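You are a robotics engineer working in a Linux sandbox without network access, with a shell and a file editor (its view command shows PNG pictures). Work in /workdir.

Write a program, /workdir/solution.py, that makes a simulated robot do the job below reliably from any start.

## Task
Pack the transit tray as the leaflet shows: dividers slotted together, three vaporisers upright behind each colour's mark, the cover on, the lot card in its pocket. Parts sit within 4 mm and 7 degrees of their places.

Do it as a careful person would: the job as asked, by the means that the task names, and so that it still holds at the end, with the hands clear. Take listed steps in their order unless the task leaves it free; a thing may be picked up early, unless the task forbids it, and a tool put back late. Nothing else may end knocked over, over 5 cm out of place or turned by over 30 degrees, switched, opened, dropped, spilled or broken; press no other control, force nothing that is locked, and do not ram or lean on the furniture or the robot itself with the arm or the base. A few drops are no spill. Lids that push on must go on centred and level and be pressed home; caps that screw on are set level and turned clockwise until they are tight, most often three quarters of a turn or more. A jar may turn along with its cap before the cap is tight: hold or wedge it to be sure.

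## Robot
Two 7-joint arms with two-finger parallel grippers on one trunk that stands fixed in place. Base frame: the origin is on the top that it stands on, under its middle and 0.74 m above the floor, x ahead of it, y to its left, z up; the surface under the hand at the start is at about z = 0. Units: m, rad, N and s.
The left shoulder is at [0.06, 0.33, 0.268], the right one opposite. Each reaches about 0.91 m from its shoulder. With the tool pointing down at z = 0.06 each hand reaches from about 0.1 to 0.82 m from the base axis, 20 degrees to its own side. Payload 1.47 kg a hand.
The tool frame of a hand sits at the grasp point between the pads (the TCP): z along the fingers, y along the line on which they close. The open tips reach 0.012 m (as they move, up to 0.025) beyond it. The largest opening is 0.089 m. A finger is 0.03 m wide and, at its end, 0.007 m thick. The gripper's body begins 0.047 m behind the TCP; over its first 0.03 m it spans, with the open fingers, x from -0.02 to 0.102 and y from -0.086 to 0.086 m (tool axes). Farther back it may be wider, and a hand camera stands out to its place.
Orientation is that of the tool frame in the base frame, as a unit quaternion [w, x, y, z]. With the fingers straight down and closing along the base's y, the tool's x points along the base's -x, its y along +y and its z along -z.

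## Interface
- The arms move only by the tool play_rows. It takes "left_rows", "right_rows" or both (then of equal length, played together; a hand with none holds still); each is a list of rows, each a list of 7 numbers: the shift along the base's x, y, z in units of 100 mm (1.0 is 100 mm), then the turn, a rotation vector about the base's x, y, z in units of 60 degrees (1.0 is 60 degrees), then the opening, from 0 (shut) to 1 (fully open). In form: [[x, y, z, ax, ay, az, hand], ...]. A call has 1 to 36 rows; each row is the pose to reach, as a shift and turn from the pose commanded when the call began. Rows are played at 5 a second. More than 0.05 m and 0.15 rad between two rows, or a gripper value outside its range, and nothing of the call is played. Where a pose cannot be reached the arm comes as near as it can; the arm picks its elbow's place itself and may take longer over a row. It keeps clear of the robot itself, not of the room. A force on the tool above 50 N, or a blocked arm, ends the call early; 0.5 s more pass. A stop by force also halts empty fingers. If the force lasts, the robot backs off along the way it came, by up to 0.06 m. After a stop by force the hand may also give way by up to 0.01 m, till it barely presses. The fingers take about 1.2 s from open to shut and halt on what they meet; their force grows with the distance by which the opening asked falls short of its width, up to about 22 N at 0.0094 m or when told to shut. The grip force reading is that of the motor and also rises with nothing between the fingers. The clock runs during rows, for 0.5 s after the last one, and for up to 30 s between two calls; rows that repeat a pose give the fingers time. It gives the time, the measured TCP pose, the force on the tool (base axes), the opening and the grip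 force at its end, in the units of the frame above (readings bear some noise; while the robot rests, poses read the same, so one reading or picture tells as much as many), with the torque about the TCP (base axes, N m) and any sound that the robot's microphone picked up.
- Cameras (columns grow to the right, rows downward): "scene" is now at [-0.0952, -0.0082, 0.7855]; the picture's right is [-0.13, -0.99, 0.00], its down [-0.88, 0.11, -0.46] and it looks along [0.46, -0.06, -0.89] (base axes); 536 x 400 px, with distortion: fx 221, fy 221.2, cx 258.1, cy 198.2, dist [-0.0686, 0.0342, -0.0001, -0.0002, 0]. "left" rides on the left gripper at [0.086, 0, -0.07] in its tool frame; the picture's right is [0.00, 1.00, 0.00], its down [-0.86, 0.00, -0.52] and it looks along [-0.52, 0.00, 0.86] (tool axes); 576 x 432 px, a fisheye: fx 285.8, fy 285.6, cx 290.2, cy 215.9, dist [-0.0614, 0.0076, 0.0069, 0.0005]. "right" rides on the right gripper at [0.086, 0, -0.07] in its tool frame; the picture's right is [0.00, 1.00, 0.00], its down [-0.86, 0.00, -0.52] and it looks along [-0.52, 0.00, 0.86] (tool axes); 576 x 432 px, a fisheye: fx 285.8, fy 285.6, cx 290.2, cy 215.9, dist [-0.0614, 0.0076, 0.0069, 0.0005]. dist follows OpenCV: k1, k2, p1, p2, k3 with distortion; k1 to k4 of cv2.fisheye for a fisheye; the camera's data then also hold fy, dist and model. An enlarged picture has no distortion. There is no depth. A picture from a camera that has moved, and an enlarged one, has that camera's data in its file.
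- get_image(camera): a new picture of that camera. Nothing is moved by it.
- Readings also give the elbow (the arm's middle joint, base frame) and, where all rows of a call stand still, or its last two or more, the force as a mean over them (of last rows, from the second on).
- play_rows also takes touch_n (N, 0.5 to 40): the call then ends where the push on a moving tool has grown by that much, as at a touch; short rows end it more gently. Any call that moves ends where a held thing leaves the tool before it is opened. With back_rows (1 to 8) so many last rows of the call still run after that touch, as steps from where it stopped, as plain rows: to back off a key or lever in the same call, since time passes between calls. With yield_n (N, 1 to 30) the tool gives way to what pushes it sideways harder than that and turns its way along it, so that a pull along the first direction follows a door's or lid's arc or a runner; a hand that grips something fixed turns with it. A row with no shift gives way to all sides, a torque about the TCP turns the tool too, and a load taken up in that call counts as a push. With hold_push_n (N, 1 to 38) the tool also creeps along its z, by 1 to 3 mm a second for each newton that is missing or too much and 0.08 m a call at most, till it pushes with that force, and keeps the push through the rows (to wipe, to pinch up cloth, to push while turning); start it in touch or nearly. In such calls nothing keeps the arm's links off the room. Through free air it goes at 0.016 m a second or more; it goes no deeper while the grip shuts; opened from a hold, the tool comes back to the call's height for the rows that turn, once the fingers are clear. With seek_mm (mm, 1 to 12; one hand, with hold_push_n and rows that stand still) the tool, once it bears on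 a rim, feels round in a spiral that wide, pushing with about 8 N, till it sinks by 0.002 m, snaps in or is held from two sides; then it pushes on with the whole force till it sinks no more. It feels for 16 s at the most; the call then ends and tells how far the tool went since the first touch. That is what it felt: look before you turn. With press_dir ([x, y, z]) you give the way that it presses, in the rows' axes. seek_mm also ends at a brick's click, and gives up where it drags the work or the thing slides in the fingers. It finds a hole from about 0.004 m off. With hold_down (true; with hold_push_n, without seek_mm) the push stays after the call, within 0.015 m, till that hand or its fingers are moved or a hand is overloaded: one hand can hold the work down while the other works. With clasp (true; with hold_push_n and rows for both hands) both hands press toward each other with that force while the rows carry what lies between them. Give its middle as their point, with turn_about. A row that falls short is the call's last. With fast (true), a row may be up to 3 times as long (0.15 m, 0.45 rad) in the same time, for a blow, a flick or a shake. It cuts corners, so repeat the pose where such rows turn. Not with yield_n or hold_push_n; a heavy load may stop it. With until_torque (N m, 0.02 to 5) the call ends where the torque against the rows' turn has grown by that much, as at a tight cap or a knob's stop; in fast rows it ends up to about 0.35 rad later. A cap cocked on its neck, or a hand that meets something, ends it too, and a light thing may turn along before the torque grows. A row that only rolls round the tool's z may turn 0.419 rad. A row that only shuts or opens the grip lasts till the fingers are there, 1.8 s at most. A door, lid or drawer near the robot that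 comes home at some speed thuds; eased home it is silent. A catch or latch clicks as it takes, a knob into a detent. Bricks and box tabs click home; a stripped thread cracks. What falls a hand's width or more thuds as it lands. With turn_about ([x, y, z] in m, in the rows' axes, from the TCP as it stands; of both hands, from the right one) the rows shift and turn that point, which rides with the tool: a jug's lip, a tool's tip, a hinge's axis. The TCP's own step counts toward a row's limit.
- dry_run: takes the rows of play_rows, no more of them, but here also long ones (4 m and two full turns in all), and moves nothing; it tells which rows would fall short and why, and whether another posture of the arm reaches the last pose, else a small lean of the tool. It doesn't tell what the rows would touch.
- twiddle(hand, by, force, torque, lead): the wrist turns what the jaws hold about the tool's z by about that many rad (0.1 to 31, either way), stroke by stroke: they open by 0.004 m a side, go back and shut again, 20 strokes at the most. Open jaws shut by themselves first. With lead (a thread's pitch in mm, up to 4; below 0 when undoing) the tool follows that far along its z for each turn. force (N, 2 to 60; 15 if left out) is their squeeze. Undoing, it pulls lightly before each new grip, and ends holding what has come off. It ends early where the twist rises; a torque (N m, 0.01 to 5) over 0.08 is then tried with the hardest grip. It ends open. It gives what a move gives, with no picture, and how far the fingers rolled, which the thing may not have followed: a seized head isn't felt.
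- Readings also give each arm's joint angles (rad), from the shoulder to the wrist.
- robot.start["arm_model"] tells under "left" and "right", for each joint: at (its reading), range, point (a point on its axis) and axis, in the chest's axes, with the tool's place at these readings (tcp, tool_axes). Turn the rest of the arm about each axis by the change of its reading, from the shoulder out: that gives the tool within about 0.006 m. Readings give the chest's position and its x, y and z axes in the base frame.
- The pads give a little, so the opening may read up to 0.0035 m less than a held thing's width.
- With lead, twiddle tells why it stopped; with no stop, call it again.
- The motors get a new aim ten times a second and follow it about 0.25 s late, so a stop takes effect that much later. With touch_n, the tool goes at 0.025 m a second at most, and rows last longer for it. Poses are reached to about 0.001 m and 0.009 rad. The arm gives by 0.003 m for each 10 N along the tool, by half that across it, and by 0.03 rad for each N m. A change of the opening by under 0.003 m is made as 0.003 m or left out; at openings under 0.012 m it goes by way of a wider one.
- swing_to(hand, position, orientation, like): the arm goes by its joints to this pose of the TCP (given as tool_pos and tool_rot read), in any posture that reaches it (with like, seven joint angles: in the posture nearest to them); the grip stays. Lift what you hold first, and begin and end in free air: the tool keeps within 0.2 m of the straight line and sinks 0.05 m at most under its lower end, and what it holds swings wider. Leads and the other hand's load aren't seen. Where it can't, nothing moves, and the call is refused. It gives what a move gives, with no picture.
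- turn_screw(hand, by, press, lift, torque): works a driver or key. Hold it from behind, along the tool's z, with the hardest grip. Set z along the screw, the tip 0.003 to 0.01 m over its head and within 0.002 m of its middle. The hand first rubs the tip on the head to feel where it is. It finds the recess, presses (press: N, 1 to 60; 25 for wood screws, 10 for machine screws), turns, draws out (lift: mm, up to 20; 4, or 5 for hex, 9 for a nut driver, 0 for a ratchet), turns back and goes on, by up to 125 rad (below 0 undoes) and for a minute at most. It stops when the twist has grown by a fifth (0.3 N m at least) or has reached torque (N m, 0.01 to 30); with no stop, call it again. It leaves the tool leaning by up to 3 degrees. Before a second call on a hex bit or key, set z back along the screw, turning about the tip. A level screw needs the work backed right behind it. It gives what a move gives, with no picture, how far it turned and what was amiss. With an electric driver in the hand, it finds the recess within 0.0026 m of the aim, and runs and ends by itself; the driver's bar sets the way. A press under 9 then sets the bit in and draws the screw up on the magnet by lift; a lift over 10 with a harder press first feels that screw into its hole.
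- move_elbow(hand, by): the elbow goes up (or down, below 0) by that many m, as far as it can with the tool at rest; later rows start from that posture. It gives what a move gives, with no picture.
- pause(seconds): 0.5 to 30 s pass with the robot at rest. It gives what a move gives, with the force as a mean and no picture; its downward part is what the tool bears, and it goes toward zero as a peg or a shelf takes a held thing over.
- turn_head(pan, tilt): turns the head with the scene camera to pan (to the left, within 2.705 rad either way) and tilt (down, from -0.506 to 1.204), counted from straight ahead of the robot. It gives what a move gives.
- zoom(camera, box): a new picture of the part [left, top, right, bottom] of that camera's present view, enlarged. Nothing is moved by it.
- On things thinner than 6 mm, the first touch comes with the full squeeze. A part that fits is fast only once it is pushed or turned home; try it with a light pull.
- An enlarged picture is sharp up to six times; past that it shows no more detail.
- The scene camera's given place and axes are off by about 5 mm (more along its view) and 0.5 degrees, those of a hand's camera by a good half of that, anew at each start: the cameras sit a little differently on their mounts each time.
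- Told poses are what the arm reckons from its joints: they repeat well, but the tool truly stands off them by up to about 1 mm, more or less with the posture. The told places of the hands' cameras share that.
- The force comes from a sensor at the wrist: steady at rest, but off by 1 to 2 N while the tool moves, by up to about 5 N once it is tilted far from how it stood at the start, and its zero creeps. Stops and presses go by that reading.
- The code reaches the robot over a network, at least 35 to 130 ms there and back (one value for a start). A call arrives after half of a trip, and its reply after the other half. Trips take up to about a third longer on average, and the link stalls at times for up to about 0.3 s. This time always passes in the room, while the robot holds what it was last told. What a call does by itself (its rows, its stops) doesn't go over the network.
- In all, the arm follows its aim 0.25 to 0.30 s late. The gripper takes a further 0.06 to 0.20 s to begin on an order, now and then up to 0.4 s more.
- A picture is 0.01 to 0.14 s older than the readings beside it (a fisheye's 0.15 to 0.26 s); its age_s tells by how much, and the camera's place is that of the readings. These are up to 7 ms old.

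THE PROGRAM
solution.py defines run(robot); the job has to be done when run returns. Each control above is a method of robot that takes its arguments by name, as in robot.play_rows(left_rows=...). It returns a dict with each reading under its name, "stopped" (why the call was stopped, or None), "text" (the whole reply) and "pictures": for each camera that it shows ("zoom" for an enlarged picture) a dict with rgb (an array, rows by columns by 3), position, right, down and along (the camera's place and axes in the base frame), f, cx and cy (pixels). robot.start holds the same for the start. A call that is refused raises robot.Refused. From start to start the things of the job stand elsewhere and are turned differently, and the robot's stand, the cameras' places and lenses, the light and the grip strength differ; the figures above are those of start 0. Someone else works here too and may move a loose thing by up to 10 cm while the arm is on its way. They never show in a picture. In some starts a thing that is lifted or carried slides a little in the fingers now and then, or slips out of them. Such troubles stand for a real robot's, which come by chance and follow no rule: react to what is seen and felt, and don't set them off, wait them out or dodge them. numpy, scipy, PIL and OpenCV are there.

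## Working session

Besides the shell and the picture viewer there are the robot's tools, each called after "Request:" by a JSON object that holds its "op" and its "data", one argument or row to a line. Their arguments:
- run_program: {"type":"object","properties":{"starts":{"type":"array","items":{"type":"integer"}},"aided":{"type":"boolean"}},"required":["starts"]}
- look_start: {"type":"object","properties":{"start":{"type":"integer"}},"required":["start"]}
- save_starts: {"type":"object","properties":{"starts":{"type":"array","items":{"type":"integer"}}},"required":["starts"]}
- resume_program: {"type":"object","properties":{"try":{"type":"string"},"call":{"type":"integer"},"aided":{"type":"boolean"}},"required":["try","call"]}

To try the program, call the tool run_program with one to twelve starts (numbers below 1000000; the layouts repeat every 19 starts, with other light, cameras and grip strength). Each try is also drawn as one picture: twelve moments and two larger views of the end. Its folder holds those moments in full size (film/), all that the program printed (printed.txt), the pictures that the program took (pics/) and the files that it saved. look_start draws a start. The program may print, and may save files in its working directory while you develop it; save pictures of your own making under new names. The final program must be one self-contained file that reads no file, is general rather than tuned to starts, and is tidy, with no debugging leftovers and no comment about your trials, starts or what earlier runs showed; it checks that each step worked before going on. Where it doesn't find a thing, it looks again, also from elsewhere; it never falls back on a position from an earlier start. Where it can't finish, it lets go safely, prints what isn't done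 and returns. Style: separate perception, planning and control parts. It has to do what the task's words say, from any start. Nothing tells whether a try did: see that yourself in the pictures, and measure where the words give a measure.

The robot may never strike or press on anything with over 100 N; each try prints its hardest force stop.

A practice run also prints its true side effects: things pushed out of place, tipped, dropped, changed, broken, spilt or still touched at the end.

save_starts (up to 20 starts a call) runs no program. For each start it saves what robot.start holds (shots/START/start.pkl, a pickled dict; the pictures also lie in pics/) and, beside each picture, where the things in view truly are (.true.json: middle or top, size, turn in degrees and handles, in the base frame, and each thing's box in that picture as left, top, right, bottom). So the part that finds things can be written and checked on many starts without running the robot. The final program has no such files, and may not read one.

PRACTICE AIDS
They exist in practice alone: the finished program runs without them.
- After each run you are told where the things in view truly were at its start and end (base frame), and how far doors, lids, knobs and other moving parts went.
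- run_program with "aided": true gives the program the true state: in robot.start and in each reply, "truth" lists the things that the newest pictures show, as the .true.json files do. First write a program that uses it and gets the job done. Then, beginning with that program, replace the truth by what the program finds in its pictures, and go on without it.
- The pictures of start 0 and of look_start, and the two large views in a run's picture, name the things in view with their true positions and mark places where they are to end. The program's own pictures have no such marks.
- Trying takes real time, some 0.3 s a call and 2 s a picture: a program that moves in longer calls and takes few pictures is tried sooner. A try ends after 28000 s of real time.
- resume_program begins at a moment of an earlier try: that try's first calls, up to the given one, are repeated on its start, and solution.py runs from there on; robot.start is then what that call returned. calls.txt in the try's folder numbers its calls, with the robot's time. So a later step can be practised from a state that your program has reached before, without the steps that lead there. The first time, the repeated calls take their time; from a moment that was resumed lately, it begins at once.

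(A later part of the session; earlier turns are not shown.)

View /workdir/v/a.png

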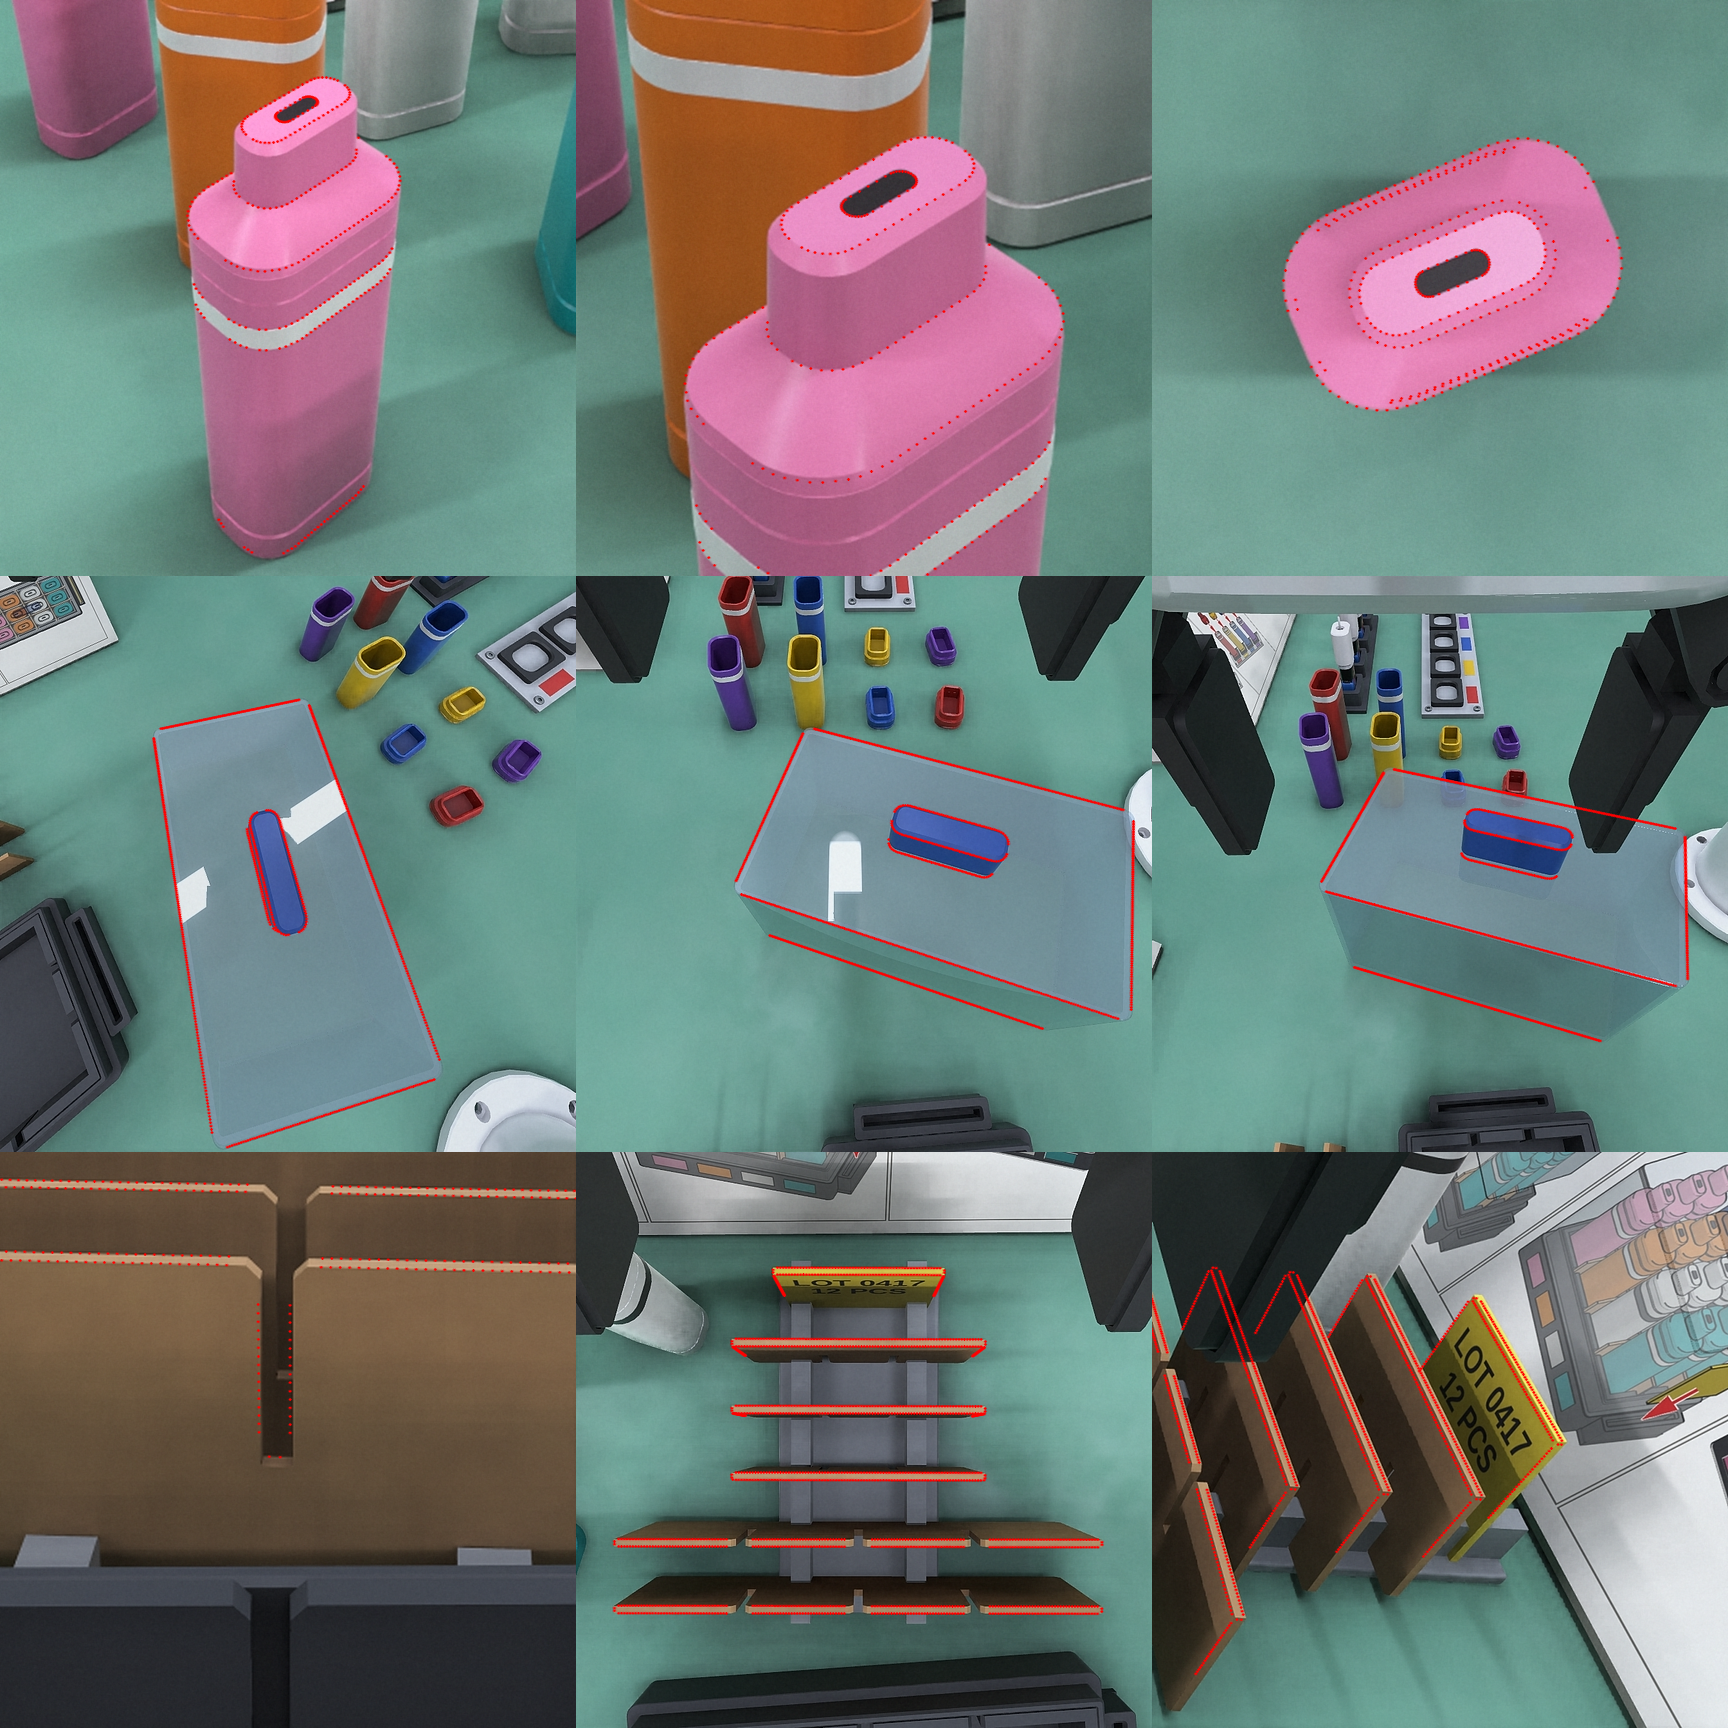

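```bash
cd /workdir && ls -la . runs v && cat lib0.py && cat fitlib.py
```

```text
.:
total 104
drwxr-xr-x  7 agent agent 4096 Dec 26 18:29 .
drwxr-xr-x 22 root  root  4096 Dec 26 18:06 ..
-rw-r--r--  1 agent agent 4336 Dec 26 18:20 fitlib.py
-rw-r--r--  1 agent agent 1358 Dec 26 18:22 k1.py
-rw-r--r--  1 agent agent 6787 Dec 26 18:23 lib0.py
-rw-r--r--  1 agent agent  817 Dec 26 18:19 m1.py
-rw-r--r--  1 agent agent 2542 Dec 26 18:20 m2.py
-rw-r--r--  1 agent agent  994 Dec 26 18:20 m3.py
-rw-r--r--  1 agent agent 1734 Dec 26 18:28 m4.py
-rw-r--r--  1 agent agent 1782 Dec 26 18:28 m5.py
-rw-r--r--  1 agent agent 1736 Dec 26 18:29 m6.py
-rw-r--r--  1 agent agent 1469 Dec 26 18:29 m7.py
-rw-r--r--  1 agent agent 2421 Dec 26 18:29 m8.py
-rw-r--r--  1 agent agent  814 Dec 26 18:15 mont.py
drwxr-xr-x  2 agent agent 4096 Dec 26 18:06 pics
drwxr-xr-x  6 agent agent 4096 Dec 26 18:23 runs
drwxr-xr-x 21 agent agent 4096 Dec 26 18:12 shots
-rw-r--r--  1 agent agent  498 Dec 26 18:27 showlog.py
-rw-r--r--  1 agent agent 8819 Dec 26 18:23 solution.py
drwxr-xr-x  3 agent agent 4096 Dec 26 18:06 start0
-rw-r--r--  1 agent agent 1329 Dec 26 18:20 traypar.pkl
drwxr-xr-x  2 agent agent 4096 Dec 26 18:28 v

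runs:
total 24
drwxr-xr-x 6 agent agent 4096 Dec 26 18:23 .
drwxr-xr-x 7 agent agent 4096 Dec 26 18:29 ..
drwxr-xr-x 3 agent agent 4096 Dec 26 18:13 002_start1
drwxr-xr-x 4 agent agent 4096 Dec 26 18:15 003_start0
drwxr-xr-x 4 agent agent 4096 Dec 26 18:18 004_start0
drwxr-xr-x 4 agent agent 4096 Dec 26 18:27 005_start0

v:
total 29672
drwxr-xr-x 2 agent agent    4096 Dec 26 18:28 .
drwxr-xr-x 7 agent agent    4096 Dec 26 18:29 ..
-rw-r--r-- 1 agent agent 4064291 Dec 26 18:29 a.png
-rw-r--r-- 1 agent agent 3379918 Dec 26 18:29 b.png
-rw-r--r-- 1 agent agent 3697608 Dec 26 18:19 c.png
-rw-r--r-- 1 agent agent  859591 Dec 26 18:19 frontR.png
-rw-r--r-- 1 agent agent 4791245 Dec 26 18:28 left.png
-rw-r--r-- 1 agent agent 4468778 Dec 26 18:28 right.png
-rw-r--r-- 1 agent agent 1980579 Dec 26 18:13 scenes0.png
-rw-r--r-- 1 agent agent 1979151 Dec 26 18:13 scenes12.png
-rw-r--r-- 1 agent agent  326990 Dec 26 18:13 scenes18.png
-rw-r--r-- 1 agent agent 1978330 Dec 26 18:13 scenes6.png
-rw-r--r-- 1 agent agent  908539 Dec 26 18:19 sidez.png
-rw-r--r-- 1 agent agent  913413 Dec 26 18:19 topR.png
-rw-r--r-- 1 agent agent 1000862 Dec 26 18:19 topRz.png
import numpy as np, cv2, pickle
from scipy.spatial.transform import Rotation as Rot
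def q2R(q): return Rot.from_quat([q[1],q[2],q[3],q[0]]).as_matrix()
def R2q(R):
    q=Rot.from_matrix(R).as_quat(); return [float(q[3]),float(q[0]),float(q[1]),float(q[2])]
DOWN=np.diag([-1.,1,-1])
def Rz(a): return Rot.from_rotvec([0,0,a]).as_matrix()
def Ry(a): return Rot.from_rotvec([0,a,0]).as_matrix()
def Rx(a): return Rot.from_rotvec([a,0,0]).as_matrix()
class Arm:
    def __init__(s,robot,side):
        s.r=robot;s.side=side
        s.p=np.array(robot.start[side+'_tool_pos']);s.R=q2R(robot.start[side+'_tool_rot']);s.g=robot.start[side+'_grip_width']/0.089
        s.g=min(1,s.g)
    def go(s,p,R=None,g=None,step=0.04,ast=0.14,**kw):
        p=np.array(p,float);R=s.R if R is None else R;g=s.g if g is None else g
        d=p-s.p;w=Rot.from_matrix(R@s.R.T).as_rotvec()
        n=max(1,int(np.ceil(max(np.linalg.norm(d)/step,np.linalg.norm(w)/ast))))
        rows=[[*map(float,d*(i+1)/n*10),*map(float,w*(i+1)/n/(np.pi/3)),float(g)] for i in range(n)]
        o=s.r.play_rows(**{s.side+'_rows':rows},**kw)
        s.p,s.R,s.g=p,R,g
        if o['stopped']:
            s.p=np.array(o[s.side+'_tool_pos']);s.R=q2R(o[s.side+'_tool_rot'])
        return o
def proj(pic,P):
    P=np.atleast_2d(P)-pic['position']
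    X=P@np.array([pic['right'],pic['down'],pic['along']]).T
    m=pic.get('model');fy=pic.get('fy',pic['f'])
    if m=='fisheye':
        r=np.hypot(X[:,0],X[:,1]);t=np.arctan2(r,X[:,2]);k=pic['dist']
        td=t*(1+k[0]*t**2+k[1]*t**4+k[2]*t**6+k[3]*t**8);s=td/np.maximum(r,1e-9)
        x,y=X[:,0]*s,X[:,1]*s
    else:
        x,y=X[:,0]/X[:,2],X[:,1]/X[:,2]
        if m=='radial':
            k=pic['dist'];r2=x*x+y*y;s=1+k[0]*r2+k[1]*r2*r2+k[4]*r2**3
            x,y=x*s+2*k[2]*x*y+k[3]*(r2+2*x*x),y*s+k[2]*(r2+2*y*y)+2*k[3]*x*y
    return np.c_[pic['cx']+pic['f']*x,pic['cy']+fy*y]
CAMP=np.array([0.086,0,-0.07])
CAMR=np.array([[0,1,0],[-0.8557,0,-0.5175],[-0.5175,0,0.8557]]).T
def tool_for_cam(campos,target,yaw):
    """tool pose so that camera at campos looks at target; yaw = heading used when looking straight down"""
    a=np.array(target,float)-campos;a/=np.linalg.norm(a)
    r=Rz(yaw)@np.array([0,1.,0]);r-=a*(r@a);r/=np.linalg.norm(r)
    Rc=np.c_[r,np.cross(a,r),a];R=Rc@CAMR.T
    U,_,V=np.linalg.svd(R);R=U@V
    return campos-R@CAMP,R
class Log:
    def __init__(s,robot): s.r=robot;s.L=[];s.base={c:dict(robot.start['pictures'][c]) for c in robot.start['pictures']}
    def img(s,cam,tag=''):
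        o=s.r.get_image(camera=cam);s.L.append((tag,cam,o));return o['pictures'][cam]
    def zoom(s,cam,box,tag='',state=None):
        o=s.r.zoom(camera=cam,box=[int(round(b)) for b in box]);o['state']=state;s.L.append((tag,cam,o));return o['pictures']['zoom']
    def zoom_at(s,cam,state,P,half,tag=''):
        pic=dict(s.base[cam])
        if cam!='scene':
            R=q2R(state[cam+'_tool_rot']);Rc=R@CAMR
            pic.update(position=np.array(state[cam+'_tool_pos'])+R@CAMP,right=Rc[:,0],down=Rc[:,1],along=Rc[:,2])
        u,v=proj(pic,P)[0];h,w=pic['rgb'].shape[:2]
        return s.zoom(cam,[max(0,u-half),max(0,v-half),min(w,u+half),min(h,v+half)],tag,state)
    def save(s): pickle.dump(s.L,open('log.pkl','wb'))
class Kin:
    def __init__(s,start,side):
        m=start['arm_model'][side];C=np.array(start['chest axes']).T;c=np.array(start['chest position'])
        s.q0=np.array(m['at']);s.lim=np.array(m['range']);s.pt=np.array(m['point'])@C.T+c;s.ax=np.array(m['axis'])@C.T
        s.ax/=np.linalg.norm(s.ax,axis=1)[:,None]
        s.p0=C@np.array(m['tcp'])+c;U,_,V=np.linalg.svd(C@np.array(m['tool_axes']).T);s.R0=U@V
    def fk(s,q):
        R=np.eye(3);t=np.zeros(3);A=[];P=[]
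        for i in range(7):
            A.append(R@s.ax[i]);P.append(R@s.pt[i]+t)
            Ri=cv2.Rodrigues(s.ax[i]*(q[i]-s.q0[i]))[0]
            t=t+R@(s.pt[i]-Ri@s.pt[i]);R=R@Ri
        p=R@s.p0+t;A=np.array(A);P=np.array(P)
        return p,R@s.R0,np.vstack([np.cross(A,p-P).T,A.T]),P
    def ik(s,p,R,q,free=(0,1,3,4,5,6)):
        q=np.array(q,float);free=list(free)
        for _ in range(80):
            pp,RR,J,_=s.fk(q);e=np.r_[p-pp,0.3*cv2.Rodrigues(R@RR.T)[0].ravel()]
            if np.linalg.norm(e)<2e-5: return q
            J=J[:,free]*np.array([1,1,1,.3,.3,.3])[:,None]
            d=J.T@np.linalg.solve(J@J.T+1e-4*np.eye(6),e);q[free]+=d*min(1,0.4/np.abs(d).max())
        return None
    def natural(s,p,R):
        w=p-R[:,2]*0.247-s.pt[0];h=np.arctan2(w[1],w[0])*s.ax[0][2]
        best=None
        for q7 in(0.,):
            q=s.ik(p,R,[h,0,0,2.0,0,1.3,q7])
            if q is not None:
                q[6]=(q[6]+np.pi)%(2*np.pi)-np.pi;return q
class Arm2:
    def __init__(s,robot,side,st):
        s.r=robot;s.side=side;s.st=st;s.K=Kin(robot.start,side);s.g=min(1.,st['o'][side+'_grip_width']/0.0888)
    @property
    def p(s): return np.array(s.st['o'][s.side+'_tool_pos'])
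    @property
    def R(s): return q2R(s.st['o'][s.side+'_tool_rot'])
    @property
    def q(s): return np.array(s.st['o'][s.side+'_joint angles'])
    def swing(s,p,R):
        p=np.array(p,float);q=s.K.natural(p,R)
        o=s.r.swing_to(hand=s.side,position=p.tolist(),orientation=R2q(R),like=np.clip(q,s.K.lim[:,0],s.K.lim[:,1]).tolist());s.st['o']=o
        s.rep('swing',p,R,o);return o
    def rep(s,t,p,R,o):
        print(t,s.side,'t',o['time_s'],'err',np.round((s.p-p)*1e3,1),np.round(Rot.from_matrix(s.R@R.T).as_rotvec()*1e3),'q',s.q,'F',o[s.side+'_force'],'w',o[s.side+'_grip_width'],o[s.side+'_grasp_force'],o['stopped'])
    def go(s,p=None,R=None,g=None,step=0.04,ast=0.14,hold=0,**kw):
        p=s.p if p is None else np.array(p,float);R=s.R if R is None else R;g=s.g if g is None else g
        d=p-s.p;w=Rot.from_matrix(R@s.R.T).as_rotvec()
        n=max(1,int(np.ceil(max(np.linalg.norm(d)/step,np.linalg.norm(w)/ast))))
        rows=[[*map(float,d*(i+1)/n*10),*map(float,w*(i+1)/n/(np.pi/3)),float(g)] for i in range(n)]
        rows+=rows[-1:]*hold
        o=s.r.play_rows(**{s.side+'_rows':rows},**kw);s.st['o']=o;s.g=g
        s.rep('go',p,R,o);return o
    def grip(s,g):
        o=s.r.play_rows(**{s.side+'_rows':[[0,0,0,0,0,0,float(g)]]*2});s.st['o']=o;s.g=g;s.rep('grip',s.p,s.R,o);return o
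def zoom_pts(G,cam,state,P,tag,m=4):
    pic=dict(G.base[cam])
    if cam!='scene':
        R=q2R(state[cam+'_tool_rot']);Rc=R@CAMR
        pic.update(position=np.array(state[cam+'_tool_pos'])+R@CAMP,right=Rc[:,0],down=Rc[:,1],along=Rc[:,2])
    uv=proj(pic,P);h,w=pic['rgb'].shape[:2];lo=uv.min(0)-m;hi=uv.max(0)+m
    return G.zoom(cam,[max(0,lo[0]),max(0,lo[1]),min(w,hi[0]),min(h,hi[1])],tag,state)
def boxpts(c,half,R=np.eye(3)):
    return np.array([c+R@(np.array(half)*[a,b,d]) for a in(-1,0,1) for b in(-1,0,1) for d in(-1,1)])
import numpy as np,cv2
from lib0 import *
from scipy.optimize import least_squares
from scipy.ndimage import map_coordinates
def corr(pic,c):
    """c: 6 camera-frame offsets (mm, mrad)"""
    R=np.c_[pic['right'],pic['down'],pic['along']]
    U,_,Vt=np.linalg.svd(R);R=U@Vt
    p=dict(pic);p['position']=pic['position']+R@np.array(c[:3])*1e-3
    R=R@Rot.from_rotvec(np.array(c[3:6])*1e-3).as_matrix()
    p['right'],p['down'],p['along']=R.T
    return p
def hidden(P,eye,boxes,eps=0.4):
    d=eye-P;out=np.zeros(len(P),bool)
    for lo,hi in boxes:
        lo=np.array(lo)+eps;hi=np.array(hi)-eps
        with np.errstate(divide='ignore',invalid='ignore'):
            t1=(lo-P)/d;t2=(hi-P)/d
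        tn=np.minimum(t1,t2).max(1);tf=np.maximum(t1,t2).min(1)
        out|=(tn<tf)&(tf>0)
    return out
def samples(segs,counts):
    P=[];D=[]
    for (a,b),n in zip(segs,counts):
        a=np.array(a,float);b=np.array(b,float);t=(np.arange(n)+0.5)/n
        P.append(a+t[:,None]*(b-a));D.append(np.tile((b-a)/np.linalg.norm(b-a),(n,1)))
    return np.vstack(P),np.vstack(D)
def search(img,uv,nrm,r,along=2,thr=1.5):
    s=np.arange(-r,r+0.01,0.5);tan=np.c_[-nrm[:,1],nrm[:,0]]
    acc=0
    for k in np.linspace(-along,along,5):
        Q=uv[:,None]+s[None,:,None]*nrm[:,None]+k*tan[:,None]
        acc=acc+cv2.remap(img,Q[...,0].astype(np.float32),Q[...,1].astype(np.float32),cv2.INTER_LINEAR,borderMode=cv2.BORDER_REPLICATE)
    acc/=5
    g=np.linalg.norm(acc[:,2:]-acc[:,:-2],axis=2);s=s[1:-1]
    w=g*np.exp(-0.5*(s/r/0.8)**2)
    i=w.argmax(1);ok=(i>0)&(i<len(s)-1);i=np.clip(i,1,len(s)-2);k=np.arange(len(i))
    a,b,c=g[k,i-1],g[k,i],g[k,i+1];den=a-2*b+c
    off=np.clip(np.where(den<0,0.5*(a-c)/np.where(den<0,den,-1),0),-1,1)
    return s[i]+off*0.5,ok&(b>thr),b
def fit(model,par,free,views,radii,camkey=None,step=4,prior={},verbose=True):
    """model(par)->(segs,boxes,R,t) in mm object frame; views: list of (name,pic)"""
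    par=dict(par)
    segs=model(par)[0];counts=[max(1,int(np.linalg.norm(np.subtract(a,b))/step)) for a,b in segs]
    imgs=[cv2.GaussianBlur(np.sqrt(p['rgb'].astype(np.float32))*16,(0,0),0.8) for n,p in views]
    def cam(par,n,p):
        p=corr(p,[par.get('c%d'%i,0) for i in range(6)])
        p['position']=p['position']+np.array([par.get(n+'_%d'%i,0) for i in range(3)])*1e-3
        return p
    for r in radii:
        segs,boxes,R,t=model(par);P,D=samples(segs,counts);obs=[]
        for (n,p0),img in zip(views,imgs):
            p=cam(par,n,p0);W=P@R.T*1e-3+t
            uv=proj(p,W);d=proj(p,W+D@R.T*2e-4)-uv;ln=np.linalg.norm(d,axis=1);d/=ln[:,None]+1e-12
            nrm=np.c_[-d[:,1],d[:,0]];h,w=img.shape[:2]
            vis=~hidden(P,(p['position']-t)@R*1e3,boxes)&(uv>5).all(1)&(uv[:,0]<w-5)&(uv[:,1]<h-5)
            ppm=p['f']/np.linalg.norm(W.mean(0)-p['position'])*1e-3
            i=np.flatnonzero(vis)
            if len(i)==0: obs.append((i,uv[i],nrm[i],ppm));continue
            s,ok,g=search(img,uv[i],nrm[i],max(2,r*ppm))
            i=i[ok];obs.append((i,uv[i]+s[ok,None]*nrm[i],nrm[i],ppm))
        def res(x):
            q=dict(par);q.update(zip(free,x));segs,_,R,t=model(q);P,_=samples(segs,counts);W=P@R.T*1e-3+t
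            out=[((proj(cam(q,n,p0),W[i])-uv)*nr).sum(1)/ppm for (n,p0),(i,uv,nr,ppm) in zip(views,obs) if len(i)]
            return np.concatenate(out+[np.array([(q[k]-m)/s for k,(m,s) in prior.items()])])
        so=least_squares(res,[par.get(k,0) for k in free],loss='cauchy',f_scale=max(0.08,r/4),max_nfev=12)
        par.update(zip(free,so.x))
        if verbose: print('r',r,'n',len(so.fun),'med',np.median(np.abs(so.fun)).round(3))
    return par,cam
def overlay(model,par,cam,n,p0,sc=1.5,gain=1.0):
    p=cam(par,n,p0);segs,boxes,R,t=model(par)
    P,D=samples(segs,[max(2,int(np.linalg.norm(np.subtract(a,b))/1.0)) for a,b in segs])
    P=P[~hidden(P,(p['position']-t)@R*1e3,boxes)]
    im=cv2.resize(np.clip(p['rgb'][:,:,::-1]*gain,0,255).astype(np.uint8),None,fx=sc,fy=sc,interpolation=cv2.INTER_CUBIC)
    for u,v in (proj(p,P@R.T*1e-3+t)+0.5)*sc-0.5:
        if abs(u)<5000 and abs(v)<5000: cv2.circle(im,(int(u*16),int(v*16)),12,(0,0,255),-1,cv2.LINE_AA,4)
    return im[::-1,::-1].copy()
def loop(x0,x1,y0,y1,z,c=0):
    return [((x0+c,y0,z),(x1-c,y0,z)),((x0+c,y1,z),(x1-c,y1,z)),((x0,y0+c,z),(x0,y1-c,z)),((x1,y0+c,z),(x1,y1-c,z))]
```

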